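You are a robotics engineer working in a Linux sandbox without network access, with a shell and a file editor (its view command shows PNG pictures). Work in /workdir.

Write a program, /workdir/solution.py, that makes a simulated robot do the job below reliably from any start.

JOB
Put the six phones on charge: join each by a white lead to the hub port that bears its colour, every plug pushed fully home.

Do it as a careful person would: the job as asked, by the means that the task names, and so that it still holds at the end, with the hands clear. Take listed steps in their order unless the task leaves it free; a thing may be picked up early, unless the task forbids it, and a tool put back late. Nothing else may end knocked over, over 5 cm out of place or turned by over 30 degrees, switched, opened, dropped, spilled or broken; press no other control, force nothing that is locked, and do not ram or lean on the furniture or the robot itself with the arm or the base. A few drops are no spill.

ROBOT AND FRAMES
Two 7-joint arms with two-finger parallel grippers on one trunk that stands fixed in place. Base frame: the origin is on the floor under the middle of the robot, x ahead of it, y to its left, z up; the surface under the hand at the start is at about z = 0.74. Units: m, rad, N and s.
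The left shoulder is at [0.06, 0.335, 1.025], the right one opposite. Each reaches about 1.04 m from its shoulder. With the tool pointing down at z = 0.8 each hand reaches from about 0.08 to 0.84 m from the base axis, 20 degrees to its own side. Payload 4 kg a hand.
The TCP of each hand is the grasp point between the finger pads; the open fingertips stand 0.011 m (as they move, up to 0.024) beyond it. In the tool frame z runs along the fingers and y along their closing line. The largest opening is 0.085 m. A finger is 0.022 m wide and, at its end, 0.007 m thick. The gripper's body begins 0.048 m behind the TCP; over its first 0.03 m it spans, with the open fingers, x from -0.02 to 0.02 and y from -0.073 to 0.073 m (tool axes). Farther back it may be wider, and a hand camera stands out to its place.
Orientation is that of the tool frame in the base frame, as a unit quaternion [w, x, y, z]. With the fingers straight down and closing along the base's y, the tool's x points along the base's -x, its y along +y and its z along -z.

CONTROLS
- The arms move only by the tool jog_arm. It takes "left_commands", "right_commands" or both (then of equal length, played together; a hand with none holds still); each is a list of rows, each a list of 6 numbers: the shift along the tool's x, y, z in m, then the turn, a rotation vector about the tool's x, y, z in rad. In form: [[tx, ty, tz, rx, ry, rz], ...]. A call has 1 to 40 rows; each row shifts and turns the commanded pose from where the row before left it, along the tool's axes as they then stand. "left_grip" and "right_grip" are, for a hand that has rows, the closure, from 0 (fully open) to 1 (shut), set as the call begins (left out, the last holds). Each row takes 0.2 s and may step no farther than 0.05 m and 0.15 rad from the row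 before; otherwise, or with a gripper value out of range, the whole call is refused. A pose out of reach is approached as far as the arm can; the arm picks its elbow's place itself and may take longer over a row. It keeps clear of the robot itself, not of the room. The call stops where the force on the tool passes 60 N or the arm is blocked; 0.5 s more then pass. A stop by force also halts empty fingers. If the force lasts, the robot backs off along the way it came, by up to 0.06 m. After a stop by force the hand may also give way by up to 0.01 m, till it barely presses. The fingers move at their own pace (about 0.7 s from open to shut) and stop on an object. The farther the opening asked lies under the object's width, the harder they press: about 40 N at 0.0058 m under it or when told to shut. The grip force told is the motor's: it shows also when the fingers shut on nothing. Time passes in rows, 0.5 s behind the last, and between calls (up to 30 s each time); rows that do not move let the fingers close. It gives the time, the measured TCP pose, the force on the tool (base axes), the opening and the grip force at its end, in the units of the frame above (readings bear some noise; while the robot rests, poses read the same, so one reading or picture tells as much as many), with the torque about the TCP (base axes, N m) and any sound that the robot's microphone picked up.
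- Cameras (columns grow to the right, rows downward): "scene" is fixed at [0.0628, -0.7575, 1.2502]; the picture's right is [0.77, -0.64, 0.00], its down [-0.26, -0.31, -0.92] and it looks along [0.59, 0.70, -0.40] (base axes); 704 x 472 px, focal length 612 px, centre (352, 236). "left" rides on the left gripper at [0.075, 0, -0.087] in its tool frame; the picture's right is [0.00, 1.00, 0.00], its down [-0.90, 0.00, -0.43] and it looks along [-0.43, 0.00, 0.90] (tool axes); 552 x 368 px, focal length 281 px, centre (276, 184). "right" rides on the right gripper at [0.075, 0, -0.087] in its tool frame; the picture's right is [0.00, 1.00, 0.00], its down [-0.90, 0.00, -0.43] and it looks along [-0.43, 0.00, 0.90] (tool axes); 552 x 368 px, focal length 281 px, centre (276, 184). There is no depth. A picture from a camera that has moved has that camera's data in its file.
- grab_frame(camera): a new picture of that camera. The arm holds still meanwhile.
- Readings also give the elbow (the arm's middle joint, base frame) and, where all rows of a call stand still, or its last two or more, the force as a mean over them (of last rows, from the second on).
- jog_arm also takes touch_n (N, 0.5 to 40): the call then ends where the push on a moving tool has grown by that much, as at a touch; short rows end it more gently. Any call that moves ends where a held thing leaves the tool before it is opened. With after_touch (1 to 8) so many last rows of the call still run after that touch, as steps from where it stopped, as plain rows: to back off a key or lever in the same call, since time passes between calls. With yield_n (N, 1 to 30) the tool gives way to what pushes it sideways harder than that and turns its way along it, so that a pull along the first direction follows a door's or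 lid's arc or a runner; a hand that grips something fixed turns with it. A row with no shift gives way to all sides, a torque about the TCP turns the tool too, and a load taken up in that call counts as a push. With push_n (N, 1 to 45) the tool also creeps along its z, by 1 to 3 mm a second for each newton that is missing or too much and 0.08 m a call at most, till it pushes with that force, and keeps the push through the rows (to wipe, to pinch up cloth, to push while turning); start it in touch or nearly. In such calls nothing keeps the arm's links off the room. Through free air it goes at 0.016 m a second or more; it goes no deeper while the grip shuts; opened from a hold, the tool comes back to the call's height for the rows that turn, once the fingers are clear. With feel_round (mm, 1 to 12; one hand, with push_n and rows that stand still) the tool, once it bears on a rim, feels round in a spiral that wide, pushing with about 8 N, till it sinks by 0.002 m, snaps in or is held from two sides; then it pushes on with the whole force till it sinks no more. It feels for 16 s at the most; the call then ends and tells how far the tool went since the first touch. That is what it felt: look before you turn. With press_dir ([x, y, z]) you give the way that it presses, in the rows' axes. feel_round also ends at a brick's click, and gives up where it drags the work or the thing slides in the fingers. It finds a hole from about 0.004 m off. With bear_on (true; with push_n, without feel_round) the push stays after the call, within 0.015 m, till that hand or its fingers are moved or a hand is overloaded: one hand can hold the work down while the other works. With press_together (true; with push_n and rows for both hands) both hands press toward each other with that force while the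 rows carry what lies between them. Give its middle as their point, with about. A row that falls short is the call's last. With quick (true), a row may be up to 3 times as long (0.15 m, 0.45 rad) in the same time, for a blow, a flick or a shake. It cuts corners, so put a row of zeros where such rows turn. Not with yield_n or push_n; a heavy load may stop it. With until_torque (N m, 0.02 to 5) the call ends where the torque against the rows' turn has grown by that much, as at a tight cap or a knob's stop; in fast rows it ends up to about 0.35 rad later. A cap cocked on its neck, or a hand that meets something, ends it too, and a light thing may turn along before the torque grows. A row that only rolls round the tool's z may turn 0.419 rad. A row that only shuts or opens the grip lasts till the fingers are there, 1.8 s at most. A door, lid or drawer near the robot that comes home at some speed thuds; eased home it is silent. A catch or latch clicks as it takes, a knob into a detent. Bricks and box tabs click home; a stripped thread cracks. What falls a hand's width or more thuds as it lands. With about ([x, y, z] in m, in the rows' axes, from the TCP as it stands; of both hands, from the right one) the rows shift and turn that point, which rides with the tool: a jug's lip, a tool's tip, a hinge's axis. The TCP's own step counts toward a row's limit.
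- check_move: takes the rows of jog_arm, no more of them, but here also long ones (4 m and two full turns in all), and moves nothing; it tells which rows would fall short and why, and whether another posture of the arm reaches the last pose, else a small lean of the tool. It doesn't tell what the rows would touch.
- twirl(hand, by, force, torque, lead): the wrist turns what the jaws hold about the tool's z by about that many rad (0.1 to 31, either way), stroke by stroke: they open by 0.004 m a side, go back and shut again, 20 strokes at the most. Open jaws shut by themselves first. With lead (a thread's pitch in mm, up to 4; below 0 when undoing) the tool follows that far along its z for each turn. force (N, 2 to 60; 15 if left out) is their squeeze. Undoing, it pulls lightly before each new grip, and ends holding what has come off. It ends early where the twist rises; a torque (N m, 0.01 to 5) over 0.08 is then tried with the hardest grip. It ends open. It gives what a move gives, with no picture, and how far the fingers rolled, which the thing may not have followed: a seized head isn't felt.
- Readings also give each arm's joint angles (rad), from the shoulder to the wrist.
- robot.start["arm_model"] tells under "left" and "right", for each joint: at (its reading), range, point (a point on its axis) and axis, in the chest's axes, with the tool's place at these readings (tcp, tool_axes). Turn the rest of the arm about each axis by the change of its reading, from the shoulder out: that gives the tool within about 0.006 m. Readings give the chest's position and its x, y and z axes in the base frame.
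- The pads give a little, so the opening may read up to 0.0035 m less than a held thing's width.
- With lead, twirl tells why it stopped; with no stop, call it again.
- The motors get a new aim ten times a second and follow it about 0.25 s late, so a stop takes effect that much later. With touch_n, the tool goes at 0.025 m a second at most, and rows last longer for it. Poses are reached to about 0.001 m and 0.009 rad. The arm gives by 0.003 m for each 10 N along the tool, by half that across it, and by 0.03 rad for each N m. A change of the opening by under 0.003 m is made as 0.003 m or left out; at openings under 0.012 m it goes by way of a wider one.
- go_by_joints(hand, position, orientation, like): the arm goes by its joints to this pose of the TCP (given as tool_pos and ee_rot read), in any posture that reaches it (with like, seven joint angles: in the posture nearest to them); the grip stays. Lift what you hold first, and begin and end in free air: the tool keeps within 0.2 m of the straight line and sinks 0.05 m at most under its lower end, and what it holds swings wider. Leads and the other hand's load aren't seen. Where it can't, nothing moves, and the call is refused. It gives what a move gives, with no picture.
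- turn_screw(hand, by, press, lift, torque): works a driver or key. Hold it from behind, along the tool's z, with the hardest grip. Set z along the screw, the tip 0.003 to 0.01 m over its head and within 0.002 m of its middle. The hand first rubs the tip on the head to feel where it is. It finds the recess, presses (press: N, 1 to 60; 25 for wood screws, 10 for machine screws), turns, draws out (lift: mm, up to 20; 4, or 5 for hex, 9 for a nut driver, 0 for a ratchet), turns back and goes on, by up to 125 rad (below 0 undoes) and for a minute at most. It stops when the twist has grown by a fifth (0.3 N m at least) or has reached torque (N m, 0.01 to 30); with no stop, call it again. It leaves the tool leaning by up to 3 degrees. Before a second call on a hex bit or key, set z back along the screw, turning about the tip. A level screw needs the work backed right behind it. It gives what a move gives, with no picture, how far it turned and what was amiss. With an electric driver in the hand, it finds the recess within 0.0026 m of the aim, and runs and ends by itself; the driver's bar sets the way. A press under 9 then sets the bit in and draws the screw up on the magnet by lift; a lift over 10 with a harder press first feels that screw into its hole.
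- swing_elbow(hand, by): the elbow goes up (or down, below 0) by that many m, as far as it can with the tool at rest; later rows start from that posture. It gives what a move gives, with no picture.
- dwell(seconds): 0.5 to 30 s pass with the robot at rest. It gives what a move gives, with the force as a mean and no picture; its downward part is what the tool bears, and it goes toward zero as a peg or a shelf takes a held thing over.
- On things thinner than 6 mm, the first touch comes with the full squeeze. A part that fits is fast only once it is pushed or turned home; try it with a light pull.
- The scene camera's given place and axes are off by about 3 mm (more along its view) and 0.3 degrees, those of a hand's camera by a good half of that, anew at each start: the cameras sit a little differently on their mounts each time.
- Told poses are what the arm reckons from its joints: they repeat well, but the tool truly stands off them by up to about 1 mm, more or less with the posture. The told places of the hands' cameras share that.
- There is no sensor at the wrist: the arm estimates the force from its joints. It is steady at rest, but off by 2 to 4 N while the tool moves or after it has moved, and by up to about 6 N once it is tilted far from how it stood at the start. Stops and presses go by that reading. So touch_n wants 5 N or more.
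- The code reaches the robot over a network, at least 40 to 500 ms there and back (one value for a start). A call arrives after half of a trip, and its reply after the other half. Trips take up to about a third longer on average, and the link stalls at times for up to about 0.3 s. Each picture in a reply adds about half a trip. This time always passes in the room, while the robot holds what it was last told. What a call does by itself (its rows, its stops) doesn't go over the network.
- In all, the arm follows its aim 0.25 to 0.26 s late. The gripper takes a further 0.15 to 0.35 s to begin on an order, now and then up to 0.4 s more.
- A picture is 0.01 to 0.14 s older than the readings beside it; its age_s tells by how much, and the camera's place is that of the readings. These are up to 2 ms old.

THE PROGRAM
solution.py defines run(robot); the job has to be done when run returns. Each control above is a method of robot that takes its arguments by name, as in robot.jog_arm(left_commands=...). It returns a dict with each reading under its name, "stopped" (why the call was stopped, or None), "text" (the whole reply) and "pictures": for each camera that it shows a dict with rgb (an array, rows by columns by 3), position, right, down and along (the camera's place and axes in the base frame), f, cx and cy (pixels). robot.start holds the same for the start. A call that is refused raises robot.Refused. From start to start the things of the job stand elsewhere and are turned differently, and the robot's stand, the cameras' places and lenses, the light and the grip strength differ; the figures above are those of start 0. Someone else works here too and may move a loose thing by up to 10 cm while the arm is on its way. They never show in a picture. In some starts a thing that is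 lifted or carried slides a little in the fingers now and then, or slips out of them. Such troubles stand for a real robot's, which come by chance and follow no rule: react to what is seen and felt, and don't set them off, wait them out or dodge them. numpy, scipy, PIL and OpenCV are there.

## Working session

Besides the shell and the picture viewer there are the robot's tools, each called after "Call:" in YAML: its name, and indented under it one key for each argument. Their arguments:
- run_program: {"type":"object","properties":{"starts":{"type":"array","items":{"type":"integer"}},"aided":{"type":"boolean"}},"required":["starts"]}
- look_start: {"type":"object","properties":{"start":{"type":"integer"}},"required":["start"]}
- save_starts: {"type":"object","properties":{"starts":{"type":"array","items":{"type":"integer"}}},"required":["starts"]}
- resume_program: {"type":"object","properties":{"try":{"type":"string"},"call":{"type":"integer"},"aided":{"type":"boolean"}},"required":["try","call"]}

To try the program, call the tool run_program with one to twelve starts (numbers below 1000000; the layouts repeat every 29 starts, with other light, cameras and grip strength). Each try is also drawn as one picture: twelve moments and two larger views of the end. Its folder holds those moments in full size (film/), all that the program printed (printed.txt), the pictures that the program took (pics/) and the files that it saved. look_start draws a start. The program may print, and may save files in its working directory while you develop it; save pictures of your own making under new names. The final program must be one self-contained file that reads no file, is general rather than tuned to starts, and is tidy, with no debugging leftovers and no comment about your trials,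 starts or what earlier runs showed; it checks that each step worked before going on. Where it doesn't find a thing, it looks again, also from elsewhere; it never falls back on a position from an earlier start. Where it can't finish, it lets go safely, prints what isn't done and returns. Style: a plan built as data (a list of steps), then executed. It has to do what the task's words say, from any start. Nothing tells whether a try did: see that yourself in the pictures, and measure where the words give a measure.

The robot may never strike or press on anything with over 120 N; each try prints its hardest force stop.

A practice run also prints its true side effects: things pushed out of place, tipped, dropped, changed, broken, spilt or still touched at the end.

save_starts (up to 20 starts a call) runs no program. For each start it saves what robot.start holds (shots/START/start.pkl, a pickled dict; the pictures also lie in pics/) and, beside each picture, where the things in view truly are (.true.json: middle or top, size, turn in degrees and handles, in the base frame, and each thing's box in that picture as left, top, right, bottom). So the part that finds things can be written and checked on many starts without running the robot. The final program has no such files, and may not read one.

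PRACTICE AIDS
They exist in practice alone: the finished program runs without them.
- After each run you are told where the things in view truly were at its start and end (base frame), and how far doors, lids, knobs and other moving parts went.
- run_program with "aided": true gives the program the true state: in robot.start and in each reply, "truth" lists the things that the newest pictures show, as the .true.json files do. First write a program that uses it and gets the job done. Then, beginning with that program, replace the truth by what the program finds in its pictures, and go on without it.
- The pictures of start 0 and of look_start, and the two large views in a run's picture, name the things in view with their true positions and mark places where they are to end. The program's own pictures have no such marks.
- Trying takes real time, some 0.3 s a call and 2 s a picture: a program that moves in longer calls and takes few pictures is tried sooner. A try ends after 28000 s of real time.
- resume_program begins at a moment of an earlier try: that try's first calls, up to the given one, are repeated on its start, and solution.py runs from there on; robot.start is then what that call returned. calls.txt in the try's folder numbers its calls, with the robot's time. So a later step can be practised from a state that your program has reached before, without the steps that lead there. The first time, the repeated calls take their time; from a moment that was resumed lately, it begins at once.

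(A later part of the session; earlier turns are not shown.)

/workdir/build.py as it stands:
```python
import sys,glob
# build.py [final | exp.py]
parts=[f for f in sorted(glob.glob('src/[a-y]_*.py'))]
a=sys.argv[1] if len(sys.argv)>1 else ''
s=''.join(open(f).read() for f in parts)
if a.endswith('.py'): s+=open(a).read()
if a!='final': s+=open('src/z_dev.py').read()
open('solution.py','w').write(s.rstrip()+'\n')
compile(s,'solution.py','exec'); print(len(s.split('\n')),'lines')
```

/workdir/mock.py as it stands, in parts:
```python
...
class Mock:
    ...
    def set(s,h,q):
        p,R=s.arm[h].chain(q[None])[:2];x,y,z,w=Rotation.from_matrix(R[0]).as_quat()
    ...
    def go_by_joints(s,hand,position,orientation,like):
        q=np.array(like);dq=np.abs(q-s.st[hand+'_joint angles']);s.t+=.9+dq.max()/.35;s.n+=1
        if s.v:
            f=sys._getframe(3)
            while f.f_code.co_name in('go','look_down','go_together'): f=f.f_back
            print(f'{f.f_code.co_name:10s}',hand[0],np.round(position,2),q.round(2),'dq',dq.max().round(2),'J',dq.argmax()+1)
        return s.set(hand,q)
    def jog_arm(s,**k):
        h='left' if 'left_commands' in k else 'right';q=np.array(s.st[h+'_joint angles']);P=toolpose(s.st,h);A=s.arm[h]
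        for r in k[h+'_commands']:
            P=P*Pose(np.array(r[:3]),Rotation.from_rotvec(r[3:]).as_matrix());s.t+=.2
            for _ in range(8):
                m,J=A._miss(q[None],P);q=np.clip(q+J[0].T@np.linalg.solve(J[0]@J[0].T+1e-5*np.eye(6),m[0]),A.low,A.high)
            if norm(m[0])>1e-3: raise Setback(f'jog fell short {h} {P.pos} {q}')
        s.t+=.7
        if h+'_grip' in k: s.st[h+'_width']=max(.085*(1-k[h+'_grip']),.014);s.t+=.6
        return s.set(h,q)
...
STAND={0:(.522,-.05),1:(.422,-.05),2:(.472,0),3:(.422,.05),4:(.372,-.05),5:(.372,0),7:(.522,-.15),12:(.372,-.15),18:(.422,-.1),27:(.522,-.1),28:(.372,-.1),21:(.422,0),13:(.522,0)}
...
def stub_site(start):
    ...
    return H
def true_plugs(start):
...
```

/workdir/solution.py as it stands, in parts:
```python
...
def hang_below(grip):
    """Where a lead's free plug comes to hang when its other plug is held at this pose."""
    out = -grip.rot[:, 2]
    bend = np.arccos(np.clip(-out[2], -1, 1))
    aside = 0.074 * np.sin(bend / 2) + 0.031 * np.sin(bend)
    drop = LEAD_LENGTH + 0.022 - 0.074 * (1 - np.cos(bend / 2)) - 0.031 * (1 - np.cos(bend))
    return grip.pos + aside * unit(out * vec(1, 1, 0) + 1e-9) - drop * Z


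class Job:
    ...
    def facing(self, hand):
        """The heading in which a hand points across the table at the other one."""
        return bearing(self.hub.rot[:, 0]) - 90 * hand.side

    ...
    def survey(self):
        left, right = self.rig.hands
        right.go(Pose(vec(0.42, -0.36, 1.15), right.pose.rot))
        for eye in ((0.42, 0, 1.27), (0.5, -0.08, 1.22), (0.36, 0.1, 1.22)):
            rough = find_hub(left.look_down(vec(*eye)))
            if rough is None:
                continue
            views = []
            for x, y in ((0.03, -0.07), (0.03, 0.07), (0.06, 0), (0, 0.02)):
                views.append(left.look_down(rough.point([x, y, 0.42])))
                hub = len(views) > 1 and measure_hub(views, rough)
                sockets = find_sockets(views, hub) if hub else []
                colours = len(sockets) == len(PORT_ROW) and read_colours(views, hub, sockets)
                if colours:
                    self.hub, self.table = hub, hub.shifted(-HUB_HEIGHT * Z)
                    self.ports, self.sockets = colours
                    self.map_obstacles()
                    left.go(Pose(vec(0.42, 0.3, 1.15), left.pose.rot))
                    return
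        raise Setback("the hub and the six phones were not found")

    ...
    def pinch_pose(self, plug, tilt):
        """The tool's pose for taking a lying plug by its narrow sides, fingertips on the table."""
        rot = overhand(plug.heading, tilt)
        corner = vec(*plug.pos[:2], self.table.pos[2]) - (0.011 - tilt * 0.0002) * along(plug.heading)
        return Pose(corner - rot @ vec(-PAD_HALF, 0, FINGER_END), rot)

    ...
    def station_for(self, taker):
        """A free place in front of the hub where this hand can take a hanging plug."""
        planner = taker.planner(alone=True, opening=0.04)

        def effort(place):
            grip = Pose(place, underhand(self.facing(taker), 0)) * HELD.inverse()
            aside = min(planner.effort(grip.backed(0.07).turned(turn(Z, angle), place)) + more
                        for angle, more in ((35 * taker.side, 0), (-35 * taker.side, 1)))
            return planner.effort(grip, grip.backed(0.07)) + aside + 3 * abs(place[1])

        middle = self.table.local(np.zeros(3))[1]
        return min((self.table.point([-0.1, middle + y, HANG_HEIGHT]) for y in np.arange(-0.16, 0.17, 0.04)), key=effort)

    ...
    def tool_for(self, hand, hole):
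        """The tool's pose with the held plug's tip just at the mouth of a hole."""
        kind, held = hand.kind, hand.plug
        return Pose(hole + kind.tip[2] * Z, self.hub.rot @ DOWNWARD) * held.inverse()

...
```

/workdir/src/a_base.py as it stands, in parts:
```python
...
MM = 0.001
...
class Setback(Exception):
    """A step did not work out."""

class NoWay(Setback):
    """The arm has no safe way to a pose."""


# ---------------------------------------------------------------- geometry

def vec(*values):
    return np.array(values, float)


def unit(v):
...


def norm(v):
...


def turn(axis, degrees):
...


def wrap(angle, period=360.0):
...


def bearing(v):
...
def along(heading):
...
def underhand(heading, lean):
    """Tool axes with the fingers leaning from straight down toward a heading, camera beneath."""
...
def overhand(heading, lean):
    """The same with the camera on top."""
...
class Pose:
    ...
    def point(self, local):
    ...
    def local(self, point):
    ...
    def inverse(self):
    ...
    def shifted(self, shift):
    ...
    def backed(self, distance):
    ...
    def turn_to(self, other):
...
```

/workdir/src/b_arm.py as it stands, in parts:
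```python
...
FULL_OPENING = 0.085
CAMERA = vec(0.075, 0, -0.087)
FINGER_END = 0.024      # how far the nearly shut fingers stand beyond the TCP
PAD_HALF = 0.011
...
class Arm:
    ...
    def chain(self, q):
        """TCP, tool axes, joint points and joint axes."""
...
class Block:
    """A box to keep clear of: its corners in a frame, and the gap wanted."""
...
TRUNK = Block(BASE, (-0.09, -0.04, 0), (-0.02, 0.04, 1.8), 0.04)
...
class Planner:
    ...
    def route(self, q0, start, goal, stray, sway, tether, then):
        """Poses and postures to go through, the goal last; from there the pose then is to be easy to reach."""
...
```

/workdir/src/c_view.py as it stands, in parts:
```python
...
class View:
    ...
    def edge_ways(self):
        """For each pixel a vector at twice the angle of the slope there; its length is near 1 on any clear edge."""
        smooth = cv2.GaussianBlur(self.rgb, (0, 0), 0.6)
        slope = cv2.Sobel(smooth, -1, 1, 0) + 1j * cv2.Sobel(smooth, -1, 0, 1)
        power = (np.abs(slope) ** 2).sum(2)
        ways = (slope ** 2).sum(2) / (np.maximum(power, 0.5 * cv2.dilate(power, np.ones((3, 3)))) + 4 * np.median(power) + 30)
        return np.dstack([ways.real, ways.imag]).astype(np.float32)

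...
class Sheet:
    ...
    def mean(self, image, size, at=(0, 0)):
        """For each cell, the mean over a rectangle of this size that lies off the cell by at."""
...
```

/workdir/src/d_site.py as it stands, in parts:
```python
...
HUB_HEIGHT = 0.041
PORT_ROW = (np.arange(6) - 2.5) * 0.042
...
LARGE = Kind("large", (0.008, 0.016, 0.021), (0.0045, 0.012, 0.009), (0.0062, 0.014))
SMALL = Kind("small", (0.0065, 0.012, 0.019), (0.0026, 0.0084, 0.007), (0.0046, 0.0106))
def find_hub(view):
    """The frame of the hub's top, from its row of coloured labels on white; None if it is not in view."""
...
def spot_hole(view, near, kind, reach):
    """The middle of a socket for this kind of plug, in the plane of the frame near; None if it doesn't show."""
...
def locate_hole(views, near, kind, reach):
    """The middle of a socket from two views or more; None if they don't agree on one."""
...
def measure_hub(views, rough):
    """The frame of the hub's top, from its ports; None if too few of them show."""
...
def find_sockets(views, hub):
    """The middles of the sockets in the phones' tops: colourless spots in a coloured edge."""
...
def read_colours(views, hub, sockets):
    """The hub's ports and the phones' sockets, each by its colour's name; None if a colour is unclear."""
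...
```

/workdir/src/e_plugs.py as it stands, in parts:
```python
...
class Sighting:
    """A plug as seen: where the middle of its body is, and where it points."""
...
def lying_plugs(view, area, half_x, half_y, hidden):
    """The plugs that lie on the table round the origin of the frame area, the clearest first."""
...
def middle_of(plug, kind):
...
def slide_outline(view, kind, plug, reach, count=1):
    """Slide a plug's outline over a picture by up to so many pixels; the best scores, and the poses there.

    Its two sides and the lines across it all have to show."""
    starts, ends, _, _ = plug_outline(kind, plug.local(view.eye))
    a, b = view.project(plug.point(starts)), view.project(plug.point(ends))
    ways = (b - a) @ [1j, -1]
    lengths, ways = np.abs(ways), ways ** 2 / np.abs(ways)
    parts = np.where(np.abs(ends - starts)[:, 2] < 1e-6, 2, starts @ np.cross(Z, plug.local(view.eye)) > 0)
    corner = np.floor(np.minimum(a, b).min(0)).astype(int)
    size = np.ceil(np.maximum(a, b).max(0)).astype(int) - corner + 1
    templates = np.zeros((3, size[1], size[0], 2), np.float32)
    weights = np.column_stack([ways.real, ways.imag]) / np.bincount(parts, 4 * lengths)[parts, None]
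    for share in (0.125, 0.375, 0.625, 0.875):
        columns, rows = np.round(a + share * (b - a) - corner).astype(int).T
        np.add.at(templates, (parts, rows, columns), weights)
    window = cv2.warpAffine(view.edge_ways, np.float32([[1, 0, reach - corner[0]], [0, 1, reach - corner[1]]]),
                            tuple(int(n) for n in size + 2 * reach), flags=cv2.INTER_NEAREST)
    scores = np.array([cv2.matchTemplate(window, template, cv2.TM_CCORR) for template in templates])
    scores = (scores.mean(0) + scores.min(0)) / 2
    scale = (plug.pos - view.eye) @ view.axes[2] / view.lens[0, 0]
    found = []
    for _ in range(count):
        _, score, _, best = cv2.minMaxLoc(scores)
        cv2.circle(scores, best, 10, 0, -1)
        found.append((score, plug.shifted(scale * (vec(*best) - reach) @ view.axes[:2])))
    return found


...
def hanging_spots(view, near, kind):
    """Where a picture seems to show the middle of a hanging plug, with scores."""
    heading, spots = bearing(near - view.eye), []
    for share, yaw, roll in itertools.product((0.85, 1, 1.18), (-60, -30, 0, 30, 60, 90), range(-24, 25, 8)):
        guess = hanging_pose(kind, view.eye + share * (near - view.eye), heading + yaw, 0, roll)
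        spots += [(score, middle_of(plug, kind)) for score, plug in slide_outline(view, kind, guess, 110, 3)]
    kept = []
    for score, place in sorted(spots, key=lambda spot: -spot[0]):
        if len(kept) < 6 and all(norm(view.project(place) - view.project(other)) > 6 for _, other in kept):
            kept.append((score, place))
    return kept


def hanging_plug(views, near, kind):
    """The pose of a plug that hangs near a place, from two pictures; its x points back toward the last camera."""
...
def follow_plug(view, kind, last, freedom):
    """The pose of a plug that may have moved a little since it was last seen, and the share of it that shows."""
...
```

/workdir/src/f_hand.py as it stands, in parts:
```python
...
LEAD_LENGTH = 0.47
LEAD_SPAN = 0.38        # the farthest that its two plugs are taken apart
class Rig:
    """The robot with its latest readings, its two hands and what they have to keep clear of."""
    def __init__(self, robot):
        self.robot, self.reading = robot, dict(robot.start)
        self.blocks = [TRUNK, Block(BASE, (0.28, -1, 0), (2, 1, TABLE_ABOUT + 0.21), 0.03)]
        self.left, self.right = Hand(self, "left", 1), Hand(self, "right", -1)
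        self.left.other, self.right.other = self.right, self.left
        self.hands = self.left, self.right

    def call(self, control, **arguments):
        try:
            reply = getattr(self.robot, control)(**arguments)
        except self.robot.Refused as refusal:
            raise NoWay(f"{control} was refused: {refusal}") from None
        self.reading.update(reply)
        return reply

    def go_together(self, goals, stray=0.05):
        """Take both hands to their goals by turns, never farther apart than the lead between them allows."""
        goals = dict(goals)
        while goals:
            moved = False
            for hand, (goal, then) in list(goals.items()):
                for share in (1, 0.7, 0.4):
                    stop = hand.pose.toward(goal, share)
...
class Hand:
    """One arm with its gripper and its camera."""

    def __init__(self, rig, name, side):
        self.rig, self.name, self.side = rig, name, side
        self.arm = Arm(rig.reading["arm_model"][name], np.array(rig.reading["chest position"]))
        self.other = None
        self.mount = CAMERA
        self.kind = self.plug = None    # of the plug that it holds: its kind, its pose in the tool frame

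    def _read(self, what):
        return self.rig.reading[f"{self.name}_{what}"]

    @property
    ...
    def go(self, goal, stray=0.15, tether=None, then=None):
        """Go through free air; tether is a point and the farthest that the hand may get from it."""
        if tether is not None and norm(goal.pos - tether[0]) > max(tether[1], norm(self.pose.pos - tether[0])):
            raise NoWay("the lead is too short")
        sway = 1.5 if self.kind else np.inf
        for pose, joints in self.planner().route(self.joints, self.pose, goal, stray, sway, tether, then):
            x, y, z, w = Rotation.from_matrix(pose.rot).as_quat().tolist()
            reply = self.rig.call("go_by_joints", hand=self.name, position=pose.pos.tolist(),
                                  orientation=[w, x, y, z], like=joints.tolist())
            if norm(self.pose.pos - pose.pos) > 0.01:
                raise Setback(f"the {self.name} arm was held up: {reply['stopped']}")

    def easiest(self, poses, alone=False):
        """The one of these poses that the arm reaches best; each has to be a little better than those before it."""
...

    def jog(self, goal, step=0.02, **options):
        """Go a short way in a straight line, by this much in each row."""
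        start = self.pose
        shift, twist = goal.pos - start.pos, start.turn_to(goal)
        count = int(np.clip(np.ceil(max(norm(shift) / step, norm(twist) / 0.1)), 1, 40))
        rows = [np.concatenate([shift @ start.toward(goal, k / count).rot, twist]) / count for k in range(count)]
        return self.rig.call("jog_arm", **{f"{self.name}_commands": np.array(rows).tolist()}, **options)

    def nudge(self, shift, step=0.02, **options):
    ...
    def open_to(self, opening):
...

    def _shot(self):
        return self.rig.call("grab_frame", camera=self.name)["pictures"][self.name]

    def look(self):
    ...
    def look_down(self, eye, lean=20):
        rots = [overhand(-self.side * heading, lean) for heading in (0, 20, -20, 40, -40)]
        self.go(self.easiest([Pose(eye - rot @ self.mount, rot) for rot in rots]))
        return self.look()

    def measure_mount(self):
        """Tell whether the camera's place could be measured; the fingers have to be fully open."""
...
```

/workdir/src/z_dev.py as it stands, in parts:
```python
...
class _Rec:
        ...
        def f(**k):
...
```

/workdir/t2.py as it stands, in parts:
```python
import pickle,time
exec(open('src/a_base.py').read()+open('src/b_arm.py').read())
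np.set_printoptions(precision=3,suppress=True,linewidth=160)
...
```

View /workdir/v/m1.png

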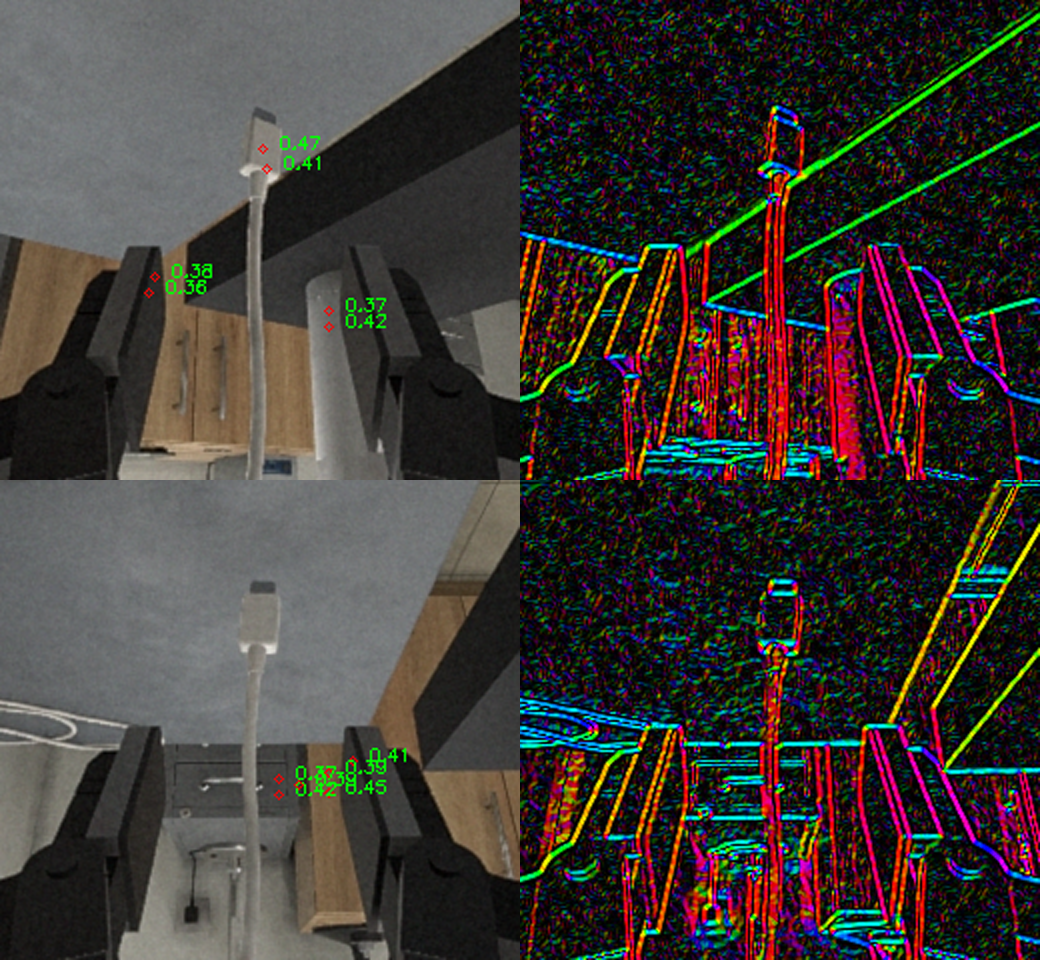

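```bash
cd /workdir && python3 - <<'EOF'
s=open('src/a_base.py').read()
s=s.replace('''class NoWay(Setback):
    """The arm has no safe way to a pose."""
''','''class NoWay(Setback):
    """The arm has no safe way to a pose."""


class Slipped(Setback):
    """A plug has left the fingers."""
''')
open('src/a_base.py','w').write(s)

s=open('src/c_view.py').read()
s=s.replace("smooth = cv2.GaussianBlur(self.rgb, (0, 0), 0.6)","smooth = cv2.GaussianBlur(self.rgb, (0, 0), 0.7)")
s=s.replace("""        ways = (slope ** 2).sum(2) / (np.maximum(power, 0.5 * cv2.dilate(power, np.ones((3, 3)))) + 4 * np.median(power) + 30)
""","""        scale = np.maximum(power, 0.5 * cv2.dilate(power, np.ones((3, 3)))) + 3 * np.percentile(power, 40) + 30
        ways = (slope ** 2).sum(2) / scale
""")
open('src/c_view.py','w').write(s)

s=open('src/e_plugs.py').read()
s=s.replace('''    scores = (scores.mean(0) + scores.min(0)) / 2
''','''    scores = (scores.mean(0) + scores.min(0)) / 2
    if reach > 50:
        clutter = cv2.blur(np.linalg.norm(window, axis=2), (41, 41))
        scores -= clutter[size[1] // 2:, size[0] // 2:][:len(scores), :len(scores)]
''')
s=s.replace("cv2.circle(scores, best, 10, 0, -1)","cv2.circle(scores, best, 10, -1, -1)")
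s=s.replace("slide_outline(view, kind, guess, 110, 3)","slide_outline(view, kind, guess, 90, 3)")
open('src/e_plugs.py','w').write(s)

s=open('src/f_hand.py').read()
s=s.replace('''        self.left, self.right = Hand(self, "left", 1), Hand(self, "right", -1)
''','''        self.left, self.right = Hand(self, "left", 1, LARGE), Hand(self, "right", -1, SMALL)
''')
s=s.replace('''        self.hands = self.left, self.right
''','''        self.hands = self.left, self.right
        self.sounds = []
''')
s=s.replace('''        self.reading.update(reply)
        return reply
''','''        self.reading.update(reply)
        if reply.get("heard"):
            self.sounds.append(str(reply["heard"]))
            print('   heard', reply["heard"], control, self.reading['t'])
        for hand in self.hands:
            if hand.plug and hand.opening < hand.kind.body[1] - 3 * MM:
                hand.plug = None
                raise Slipped(f"the plug slipped out of the {hand.name} hand")
        return reply
''')
s=s.replace('''    """One arm with its gripper and its camera."""

    def __init__(self, rig, name, side):
        self.rig, self.name, self.side = rig, name, side
''','''    """One arm with its gripper and its camera. Each hand deals with one kind of plug."""

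    def __init__(self, rig, name, side, kind):
        self.rig, self.name, self.side, self.kind = rig, name, side, kind
''')
s=s.replace('''        self.kind = self.plug = None    # of the plug that it holds: its kind, its pose in the tool frame
''','''        self.plug = None    # the pose, in the tool frame, of the plug that it holds
''')
i=s.index("        sway = 1.5 if self.kind");j=s.index("    def jog(self")
s=s[:i]+'''        sway = 1.5 if self.plug else np.inf
        for pose, joints in self.planner().route(self.joints, self.pose, goal, stray, sway, tether, then):
            self._travel(pose, joints)

    def _travel(self, pose, joints):
        """Go by the joints; in two halves where the robot won't go the whole way at once."""
        x, y, z, w = Rotation.from_matrix(pose.rot).as_quat().tolist()
        try:
            reply = self.rig.call("go_by_joints", hand=self.name, position=pose.pos.tolist(),
                                  orientation=[w, x, y, z], like=joints.tolist())
        except NoWay:
            if np.abs(joints - self.joints).max() < 0.6:
                raise
            halfway = (joints + self.joints) / 2
            tcp, tool = self.arm.chain(halfway[None])[:2]
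            self._travel(Pose(tcp[0], tool[0]), halfway)
            return self._travel(pose, joints)
        if norm(self.pose.pos - pose.pos) > 0.01:
            raise Setback(f"the {self.name} arm was held up: {reply['stopped']}")

    def ranked(self, poses, alone=False):
        """These poses, those that the arm reaches best first; each has to be a little better than those before it."""
        planner = self.planner(alone)
        efforts = [planner.effort(pose) + 0.15 * k for k, pose in enumerate(poses)]
        return [poses[k] for k in np.argsort(efforts, kind="stable")]

    def go_any(self, poses, **options):
        """Go to the best of these poses to which there is a way."""
        for pose in self.ranked(poses):
            try:
                return self.go(pose, **options)
            except NoWay:
                continue
        raise NoWay(f"the {self.name} arm has no safe way to {np.round(poses[0].pos, 3)}")

'''+s[j:]
s=s.replace("self.go(self.easiest([Pose(eye - rot @ self.mount, rot) for rot in rots]))","self.go_any([Pose(eye - rot @ self.mount, rot) for rot in rots])")
s=s.replace('''    def _shot(self):''','''    def grip(self, plug):
        """Shut the fingers on a plug at this pose, which they draw into their middle; tell whether they hold it."""
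        held = self.pose.inverse() * plug
        middle, way = middle_of(held, self.kind) * (1, 0, 1), unit(held.rot[:, 2] * (1, 0, 1))
        self.open_to(0)
        if abs(self.opening - self.kind.body[1]) < 1.5 * MM:
            self.plug = Pose(middle + self.kind.body[2] / 2 * way, np.column_stack([np.cross(Y, way), Y, way]))
        return self.plug is not None

    def release(self, opening):
        self.plug = None
        self.open_to(opening)

    def _shot(self):''')
open('src/f_hand.py','w').write(s)
EOF
cat > src/g_job.py <<'EOF'
# ---------------------------------------------------------------- the job

LEAN = 35               # of the fingers from the axis of a plug that is held for plugging in
DOWNWARD = underhand(0, 0)
PAD_CORNER = vec(PAD_HALF, 0, FINGER_END)
# A plug held for plugging in, in the tool frame: the pads' lowest corners lie just behind its front face.
HELD = Pose(PAD_CORNER + 4 * MM * turn(Y, LEAN) @ Z, turn(Y, LEAN))
HANG_HEIGHT = 0.06
CARRY_HEIGHT = 0.68
HOVER = 5 * MM
DITHER = ((0, 0), (0, 0), (0.8, 0), (-0.8, 0), (0, 0.7), (0, -0.7), (1.6, 0), (-1.6, 0))


def hang_below(grip):
    """Where a lead's free plug comes to hang when its other plug is held at this pose."""
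    out = -grip.rot[:, 2]
    bend = np.arccos(np.clip(-out[2], -1, 1))
    aside = 0.074 * np.sin(bend / 2) + 0.031 * np.sin(bend)
    drop = LEAD_LENGTH + 0.022 - 0.074 * (1 - np.cos(bend / 2)) - 0.031 * (1 - np.cos(bend))
    return grip.pos + aside * unit(out * vec(1, 1, 0) + 1e-9) - drop * Z


def well_held(hand):
    """Whether a hand holds its plug so that it can push it home."""
    if hand.plug is None:
        return False
    across, _, behind = hand.plug.local(PAD_CORNER)
    return abs(across) < 6 * MM and -9 * MM < behind < -1.2 * MM and norm(HELD.turn_to(hand.plug)) < np.radians(18)


class Job:
    def __init__(self, robot):
        self.rig = Rig(robot)
        self.hub = self.table = None
        self.ports, self.sockets = {}, {}
        self.plugged = set()
        self.tried = []

    def facing(self, hand):
        """The heading in which a hand points across the table at the other one."""
        return bearing(self.hub.rot[:, 0]) - 90 * hand.side

    def before_robot(self, x, y, z):
        """A place over the table, with x counted from the hub and y from the middle of the robot."""
        return self.table.point([x, self.table.local(np.zeros(3))[1] + y, z])

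    # ------------------------------------------------------------ looking round

    def measure_cameras(self):
        for hand in self.rig.hands:
            hand.measure_mount()

    def survey(self):
        left, right = self.rig.hands
        right.go(Pose(vec(0.42, -0.36, 1.15), right.pose.rot))
        for eye in ((0.42, 0, 1.27), (0.5, -0.08, 1.22), (0.36, 0.1, 1.22)):
            rough = find_hub(left.look_down(vec(*eye)))
            if rough is None:
                continue
            views = []
            for x, y in ((0.03, -0.07), (0.03, 0.07), (0.06, 0), (0, 0.02)):
                views.append(left.look_down(rough.point([x, y, 0.42])))
                hub = len(views) > 1 and measure_hub(views, rough)
                sockets = find_sockets(views, hub) if hub else []
                colours = len(sockets) == len(PORT_ROW) and read_colours(views, hub, sockets)
                if colours:
                    self.hub, self.table = hub, hub.shifted(-HUB_HEIGHT * Z)
                    self.ports, self.sockets = colours
                    self.map_obstacles()
                    return
        raise Setback("the hub and the six phones were not found")

    def map_obstacles(self):
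        tops = np.array([self.table.local(socket) for socket in self.sockets.values()])
        low, high = tops.min(0), tops.max(0)
        phones = [Block(self.table, (x - 0.007, y - 0.04, 0), (x + 0.007, y + 0.04, z), 0.03) for x, y, z in tops]
        hub = Block(self.table, (-0.04, -0.137, 0), (0.023, 0.137, HUB_HEIGHT), 0.03)
        rack = Block(self.table, (low[0] - 0.025, low[1] - 0.05, 0), (high[0] + 0.035, high[1] + 0.05, 0.07), 0.03)
        self.not_leads = phones + [hub, Block(self.table, (-0.02, -0.153, 0), (0.005, 0.153, 0.006), 0)]
        self.rig.blocks = [TRUNK, hub, rack, *phones, Block(self.table, (-1, -1, -0.2), (1, 1, 0), 0.02),
                           Block(self.table, (0.45, -1, 0), (1, 1, 2), 0.03)]

    def park(self, hand):
        hand.go_any([Pose(self.before_robot(x, y * hand.side, z), underhand(self.facing(hand), LEAN))
                     for y, z in ((0.3, 0.36), (0.38, 0.38), (0.45, 0.42)) for x in (0, 0.1)])

    # ------------------------------------------------------------ picking a lead up

    def pinch_pose(self, plug, tilt):
        """The tool's pose for taking a lying plug by its narrow sides, fingertips on the table."""
        rot = overhand(plug.heading, tilt)
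        corner = vec(*plug.pos[:2], self.table.pos[2]) - (0.011 - tilt * 0.0002) * along(plug.heading)
        return Pose(corner - rot @ vec(-PAD_HALF, 0, FINGER_END), rot)

    def best_tilt(self, hand, plug):
        """How awkward a lying plug is to take, and with what tilt of the fingers it is least so."""
        planner = hand.planner(alone=True, opening=0.03)
        pinches = {tilt: self.pinch_pose(plug, tilt).shifted(2 * MM * Z) for tilt in (0, 15, 30)}
        return min((planner.effort(pinch, pinch.backed(0.08)) + tilt / 100, tilt) for tilt, pinch in pinches.items())

    def choose_plug(self):
        """Look for a plug on the table; give the hand that is to take it, and the plug."""
        for x, y in ((0.2, 0.26), (0.3, 0.1), (0, 0.15)):
            for hand in self.rig.hands:
                self.park(hand.other)
                hand.open_to(FULL_OPENING)
                view = hand.look_down(self.table.point([x, y * hand.side, 0.41]), 12)
                area = self.table.shifted(self.hub.rot @ vec(x - 0.04, (y - 0.03) * hand.side, 0))
                plugs = [plug for plug in lying_plugs(view, area, 0.22, 0.27, self.not_leads) if plug.kind is hand.kind]
                costs = [0.3 * self.best_tilt(hand, plug)[0] + 3 * plug.crowding - 2 * plug.score
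                         + abs(self.table.local(plug.pos)[1])
                         + 2 * sum(norm(plug.pos - place) < 0.015 for place in self.tried) for plug in plugs]
                print('  plugs', hand.name, [(p.pos[:2].round(3), round(p.heading), round(p.score, 2), round(p.crowding, 2), round(c, 2)) for p, c in zip(plugs, costs)])
                if min(costs, default=np.inf) < 3:
                    return hand, plugs[int(np.argmin(costs))]
        raise Setback("no loose lead was found")

    def pick_up(self):
        hand, plug = self.choose_plug()
        self.tried.append(plug.pos)
        _, tilt = self.best_tilt(hand, plug)
        gape = plug.kind.body[1] + 0.012
        hand.open_to(gape)
        hand.go(self.pinch_pose(plug, tilt).backed(0.08), then=self.pinch_pose(plug, tilt))
        near = Pose(vec(*plug.pos[:2], self.table.pos[2]), np.eye(3))
        seen = [other for other in lying_plugs(hand.look(), near, 0.03, 0.03, self.not_leads)
                if other.kind is plug.kind and abs(wrap(other.heading - plug.heading)) < 25]
        if not seen:
            raise Setback("the plug is not where it was")
        plug = min(seen, key=lambda other: norm(other.pos - plug.pos))
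        pinch = self.pinch_pose(plug, tilt)
        hand.jog(pinch.backed(0.03))
        hand.jog(pinch.shifted(5 * MM * Z))
        hand.nudge(-0.012 * Z, step=1.5 * MM, touch_n=7)
        hand.nudge(1.5 * MM * Z)
        lying = Pose(plug.pos + plug.kind.body[2] / 2 * along(plug.heading), underhand(plug.heading, 90))
        if not hand.grip(lying):
            print('   width', hand.opening)
            hand.release(gape)
        hand.jog(hand.pose.backed(0.08))
        if not hand.plug:
            raise Setback("the fingers missed the plug")

    # ------------------------------------------------------------ taking a hanging plug

    def grip_at(self, taker, place):
        return Pose(place, underhand(self.facing(taker), 0)) * HELD.inverse()

    def lookout(self, taker, place, aside):
        """A pose from which the camera sees a hanging plug against the table."""
        heading = self.facing(taker) + aside * taker.side
        rot = underhand(heading, 25)
        return Pose(place + 0.17 * (Z - along(heading)) - rot @ CAMERA, rot)

    def station_for(self, taker):
        """A free place in front of the hub where this hand can take a hanging plug."""
        planner = taker.planner(alone=True, opening=0.04)

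        def effort(place):
            grip = self.grip_at(taker, place)
            aside = min(planner.effort(self.lookout(taker, place, angle)) + (angle < 0) for angle in (35, -35))
            return planner.effort(grip, self.lookout(taker, place, 0)) + aside + 3 * abs(place[1])

        return min((self.before_robot(-0.1, y, HANG_HEIGHT) for y in np.arange(-0.16, 0.17, 0.04)), key=effort)

    def holding_pose(self, holder, rot, station):
        grip = Pose(np.zeros(3), rot) * holder.plug
        return Pose(station - hang_below(grip), rot)

    def hand_over(self):
        """Let the lead hang from the hand that holds it, and take its free plug with the other."""
        holder = next(hand for hand in self.rig.hands if hand.plug)
        station = self.station_for(holder.other)
        rot = underhand(self.facing(holder), 5) if well_held(holder) else overhand(self.facing(holder), 70)
        hold = self.holding_pose(holder, rot, station)
        if norm(holder.pose.pos - hold.pos) > 0.08:
            self.park(holder.other)
            height = hold.pos[2] + CARRY_HEIGHT - LEAD_LENGTH - HANG_HEIGHT
            rots = [rot] if well_held(holder) else []
            rots += [overhand(-holder.side * heading, lean) for lean in (70, 85, 50) for heading in (45, 20, 0)]
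            holder.go_any([Pose(vec(holder.pose.pos[0] - back, holder.pose.pos[1], height), rot)
                           for back in (0, 0.06) for rot in rots], stray=0.06)
            holder.go(Pose(vec(*hold.pos[:2], height), hold.rot), stray=0.08)
        holder.go(hold, stray=0.03)
        self.take(holder.other, station)

    def sight_hanging(self, taker, station):
        planner = taker.planner()
        aside = min((35, -35), key=lambda angle: planner.effort(self.lookout(taker, station, angle)) + (angle < 0))
        views = []
        for angle in (aside, 0):
            taker.go(self.lookout(taker, station, angle), stray=0.05, then=self.grip_at(taker, station))
            self.rig.wait(1 if views else 4)
            views.append(taker.look())
        plug = hanging_plug(views, station, taker.kind)
        if plug is None:
            raise Setback("the hanging plug was not seen")
        return plug

    def take(self, taker, station):
        taker.open_to(0.04)
        plug = self.sight_hanging(taker, station)
        for distance in (0.04, 0):
            grip = plug * HELD.inverse()
            if distance:
                taker.go(grip.backed(distance), stray=0.03, then=grip)
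            else:
                taker.jog(grip, step=0.01)
            plug, share = follow_plug(taker.look(), taker.kind, plug, [3] * 6)
            self.report('near', plug, taker.kind, share)
            if share < 0.35:
                taker.jog(taker.pose.backed(0.05))
                raise Setback("the hanging plug was lost from sight")
        if not taker.grip(plug):
            print('   width', taker.opening)
            taker.release(0.04)
            taker.jog(taker.pose.backed(0.06))
            raise Setback("the fingers missed the hanging plug")
        self.check_grip(taker)

    def check_grip(self, hand):
        """Measure how a hand holds its plug; give the picture."""
        view = hand.look()
        plug, share = follow_plug(view, hand.kind, hand.pose * hand.plug, (2, 0.5, 2, 0.5, 3, 0.5))
        self.report('held', plug, hand.kind, share)
        hand.plug = hand.pose.inverse() * plug
        print('   grip', (hand.plug.local(PAD_CORNER) * 1e3).round(1), np.degrees(HELD.turn_to(hand.plug)).round(1))
        return view

    def grip_anew(self):
        """Let the plug that is not well held hang from the other hand, and take it again."""
        first = max(self.rig.hands, key=lambda hand: norm(HELD.turn_to(hand.plug)) + (not well_held(hand)))
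        second = first.other
        station = self.station_for(first)
        front = self.grip_at(first, station).backed(0.07)
        if first.pose.pos[2] > second.pose.pos[2] + 0.3:
            first.go(Pose(second.pose.pos + vec(0, 0.22 * first.side, 0.2), front.rot), stray=0.08,
                     tether=(second.pose.pos, 0.42))
        self.rig.go_together({second: (self.holding_pose(second, underhand(self.facing(second), 5), station), None),
                              first: (front, front.backed(-0.07))})
        first.release(0.05)
        first.jog(first.pose.backed(0.03))
        self.take(first, station)

    # ------------------------------------------------------------ plugging in

    def tool_for(self, hand, hole):
        """The tool's pose with the held plug's tip just at the mouth of a hole."""
        return Pose(hole + hand.kind.tip[2] * Z, self.hub.rot @ DOWNWARD) * hand.plug.inverse()

    def aim(self, hand, hole):
        """Feel the height of a socket's rim beside it, then look at it and at the tip from just above."""
        beside = self.hub.rot @ vec(0, -0.021 if hand.kind is LARGE else -0.017, 0)
        hand.jog(self.tool_for(hand, hole).shifted(beside + HOVER * Z), step=0.01)
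        hand.nudge(-0.011 * Z, step=MM, touch_n=6)
        touching = hand.pose
        print('   touch', ((touching.pos - self.tool_for(hand, hole).pos - beside) * 1e3).round(1), hand.force)
        hand.nudge((HOVER + 2 * MM) * Z, step=3 * MM)
        hand.jog(Pose(vec(*self.tool_for(hand, hole).pos[:2], touching.pos[2] + HOVER), touching.rot), step=0.01)
        view = self.check_grip(hand)
        rim = (touching * hand.plug).point([0, 0, hand.kind.tip[2]])[2]
        return spot_hole(view, Pose(vec(*hole[:2], rim), self.hub.rot), hand.kind, 0.006)

    def push_home(self, hand, mouth):
        """Push the held plug down from this pose; tell whether it went home, else take it out again."""
        hand.jog(mouth.shifted(2 * MM * Z), step=2 * MM)
        start, rest, heard, pushed = hand.pose.pos, hand.force[2], len(self.rig.sounds), 0
        while pushed < 0.06:
            hand.nudge(-4 * MM * Z, step=2 * MM)
            pushed += 4 * MM
            depth, force = mouth.pos[2] - hand.pose.pos[2], hand.force[2] - rest
            print('    push', ((hand.pose.pos - mouth.pos) * 1e3).round(1), hand.force, round(force, 1))
            snapped = any("snap" in sound for sound in self.rig.sounds[heard:])
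            if force > 50 or (snapped and force > 20) or (force > 14 and depth < 1.1 * MM):
                break
        hand.nudge((hand.pose.pos[2] - start[2] + pushed - 1.5 * MM) * Z, step=4 * MM)
        print('    eased', ((hand.pose.pos - mouth.pos) * 1e3).round(1), hand.force)
        if not snapped:
            hand.nudge((depth + HOVER + 2 * MM) * Z, step=2 * MM)
        return snapped

    def plug_in(self, hand, hole, tether):
        views = []
        for shift in (vec(0.02, 0, 0.085), vec(0, 0, 0.025)):
            mouth = self.tool_for(hand, hole)
            hand.go(mouth.shifted(self.hub.rot @ shift), stray=0.04, tether=tether, then=mouth)
            views.append(self.check_grip(hand))
        seen = locate_hole(views, Pose(hole, self.hub.rot), hand.kind, 0.006)
        print('   hole', None if seen is None else ((seen - hole) * 1e3).round(1))
        hole = hole if seen is None else seen
        for dither in DITHER:
            seen = self.aim(hand, hole)
            print('   aim', None if seen is None else ((seen - hole) * 1e3).round(1))
            hole = hole if seen is None else seen
            if self.push_home(hand, self.tool_for(hand, hole + self.hub.rot @ vec(*dither, 0) * MM)):
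                break
        else:
            raise Setback("the plug did not go in")
        hand.look()
        hand.release(hand.kind.body[1] + 0.012)
        hand.jog(hand.pose.backed(0.07))
        hand.look()

    def plug_phone(self, colour):
        left, right = self.rig.hands
        socket = self.sockets[colour]
        beside = self.hub.local(socket)[1] + 0.22
        wait = left.ranked([Pose(self.hub.point([x, beside, 0.2]), self.hub.rot @ underhand(heading, LEAN))
                            for x in (0.04, 0.1) for heading in (-60, -90)], alone=True)[0]
        mouth = self.tool_for(right, socket)
        self.rig.go_together({left: (wait, None), right: (mouth.shifted(vec(0.02, 0, 0.1)), mouth)})
        self.plug_in(right, socket, (left.pose.pos, LEAD_SPAN))
        self.plugged.add((colour, SMALL))

    def plug_hub(self, colour):
        left, right = self.rig.hands
        self.park(right)
        mouth, tether = self.tool_for(left, self.ports[colour]), (self.sockets[colour], 0.36)
        left.go(mouth.shifted(vec(0.02, 0, 0.1)), stray=0.06, tether=tether, then=mouth)
        self.plug_in(left, self.ports[colour], tether)
        self.plugged.add((colour, LARGE))
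        left.go_any([left.pose.shifted(vec(0, y, z)) for y in (0, 0.06) for z in (0.16, 0.1)], stray=0.04)


EOF
cat > exp2.py <<'EOF'
def _true(self, kind, near, r=.1):
    T=[x for x in (self.rig.robot.truth or []) if x['name'].startswith(kind.name) and x['centre'][2]>.76 and norm(np.array(x['centre'])-near)<r]
    return min(T,key=lambda x:norm(np.array(x['centre'])-near)) if T else None
def _report(self, what, plug, kind, share):
    c=plug.point([0,0,-.011]);x=_true(self,kind,c)
    if x: print('   ',what,round(share,2),'err',((c-x['centre'])*1e3).round(1),'yaw',round(wrap(bearing(plug.rot[:,1])-x['yaw'],180)),'tilt',round(np.degrees(np.arccos(-plug.rot[2,2]))),x.get('tilt'))
    else: print('   ',what,round(share,2))
Job.report=_report
_sight=Job.sight_hanging
def _sh(self,taker,station):
    try: p=_sight(self,taker,station)
    except NoWay: raise
    except Setback: p=None
    x=_true(self,taker.kind,station)
    if x: print('   hang off',((np.array(x['centre'])-.011*Z-station)*1e3).round(),'yaw',round(wrap(x['yaw']+90-self.facing(taker),180)),'tilt',x.get('tilt'),taker.name,self.rig.reading['t'])
    if p: self.report('far',p,taker.kind,0)
    if x and (p is None or norm(p.point([0,0,-.011])-x['centre'])>.005):
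        print('   USING TRUTH');f=self.facing(taker)
        p=Pose(np.array(x['centre'])-.011*Z,underhand(f+wrap(x['yaw']+90-f,180),0))
    if p is None: raise Setback('no plug')
    return p
Job.sight_hanging=_sh
def run(robot):
    j=Job(robot);L,R=j.rig.hands
    j.measure_cameras();j.survey()
    for colour in ('purple','red','orange'):
        for k in range(10):
            try:
                if (colour,SMALL) in j.plugged:
                    if not L.plug: return
                    j.plug_hub(colour);break
                elif not (L.plug or R.plug): j.pick_up()
                elif not (L.plug and R.plug): j.hand_over()
                elif not (well_held(L) and well_held(R)): j.grip_anew()
                else: j.plug_phone(colour)
            except Setback as e: print('SETBACK',e,j.rig.reading['t'])
        else: return
        print('DONE',colour,j.rig.reading['t'])
EOF
cat > t9.py <<'EOF'
from mock import *
import traceback
def one(start,verbose,colours):
    H=stub_site(start);r=Mock(start,verbose);j=Job(r);L,R=j.rig.hands
    P=true_plugs(start)
    dev.lying_plugs=lambda v,a,hx,hy,hid:[p for p in P if (np.abs(a.local(p.pos)[:2])<(hx,hy)).all()]
    dev.hanging_plug=lambda v,near,k:Pose(near,underhand(j.facing(L if k is LARGE else R),0))
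    dev.follow_plug=lambda v,k,last,f:(last,1)
    dev.spot_hole=lambda v,near,k,r:near.pos
    Job.report=lambda *a:None;Job.push_home=lambda s,h,m:(h.jog(m.shifted(-.007*Z)),True)[1]
    dev.print=lambda *a,**k:None
    j.measure_cameras();j.survey()
    for n,colour in enumerate(colours):
        if not P: P.append(Sighting((LARGE,SMALL)[n%2],H.point([.1,.3*(1,-1)[n%2],-.037]),0,.9,0))
        j.pick_up();t=j.tried[-1];o=[p for p in P if norm(p.pos-t)<.001][0]
        m=min([p for p in P if p.kind is not o.kind],key=lambda p:norm(p.pos-t),default=None)
        P[:]=[x for x in P if x is not o and x is not m];j.tried=[]
        j.hand_over();j.grip_anew();j.plug_phone(colour);j.plug_hub(colour)
    return r.t,r.n
for s in ([int(a) for a in sys.argv[1:]] or STAND):
    t=time.time()
    try: print(s,STAND[s],one(s,len(sys.argv)>1,'purple red orange yellow green blue'.split()),round(time.time()-t))
    except Setback as e: print(s,STAND[s],e,[f'{f.name}:{f.lineno}' for f in traceback.extract_tb(e.__traceback__)][1:-1])
EOF
sed -i "s/max(.085\*(1-k\[h+'_grip'\]),.014)/max(.085*(1-k[h+'_grip']),.016 if h=='left' else .012)/; s/in('go','look_down','go_together')/in('go','look_down','go_together','go_any','_travel')/" mock.py
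python3 build.py exp2.py && timeout 550 python3 t9.py
```

```text
1434 lines
0 (0.522, -0.05) (np.float64(1104.8634000738696), 228) 18
1 (0.422, -0.05) (np.float64(1206.308234463075), 240) 17
2 (0.472, 0) (np.float64(1207.0245418124018), 243) 15
3 (0.422, 0.05) (np.float64(1260.1714879784824), 243) 13
4 (0.372, -0.05) (np.float64(1271.522132321015), 249) 19
5 (0.372, 0) (np.float64(1270.0891096199248), 249) 15
7 (0.522, -0.15) (np.float64(1123.326503540277), 223) 23
12 (0.372, -0.15) the hands are in each other's way ['one:18', 'plug_phone:1354']
18 (0.422, -0.1) no safe way to [ 0.437 -0.163  0.92 ] ['one:18', 'plug_hub:1362', 'go:963']
27 (0.522, -0.1) (np.float64(1124.3749593368177), 227) 19
28 (0.372, -0.1) (np.float64(1225.0572203767167), 240) 17
21 (0.422, 0) (np.float64(1215.542149320801), 241) 12
13 (0.522, 0) (np.float64(1129.0289056454055), 229) 11
```

```bash
cd /workdir && wc -l src/* && grep -n "^def \|^class \|    def " src/f_hand.py | head -60
```

```text
  105 src/a_base.py
  231 src/b_arm.py
  147 src/c_view.py
  137 src/d_site.py
  245 src/e_plugs.py
  178 src/f_hand.py
  324 src/g_job.py
   28 src/z_dev.py
 1395 total
7:class Rig:
10:    def __init__(self, robot):
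18:    def call(self, control, **arguments):
33:    def go_together(self, goals, stray=0.05):
54:    def wait(self, seconds):
58:class Hand:
61:    def __init__(self, rig, name, side, kind):
68:    def _read(self, what):
72:    def pose(self):
77:    def joints(self):
81:    def opening(self):
85:    def force(self):
88:    def planner(self, alone=False, opening=None):
93:    def go(self, goal, stray=0.15, tether=None, then=None):
101:    def _travel(self, pose, joints):
117:    def ranked(self, poses, alone=False):
123:    def go_any(self, poses, **options):
132:    def jog(self, goal, step=0.02, **options):
140:    def nudge(self, shift, step=0.02, **options):
143:    def open_to(self, opening):
147:    def grip(self, plug):
156:    def release(self, opening):
160:    def _shot(self):
163:    def look(self):
166:    def look_down(self, eye, lean=20):
171:    def measure_mount(self):
```

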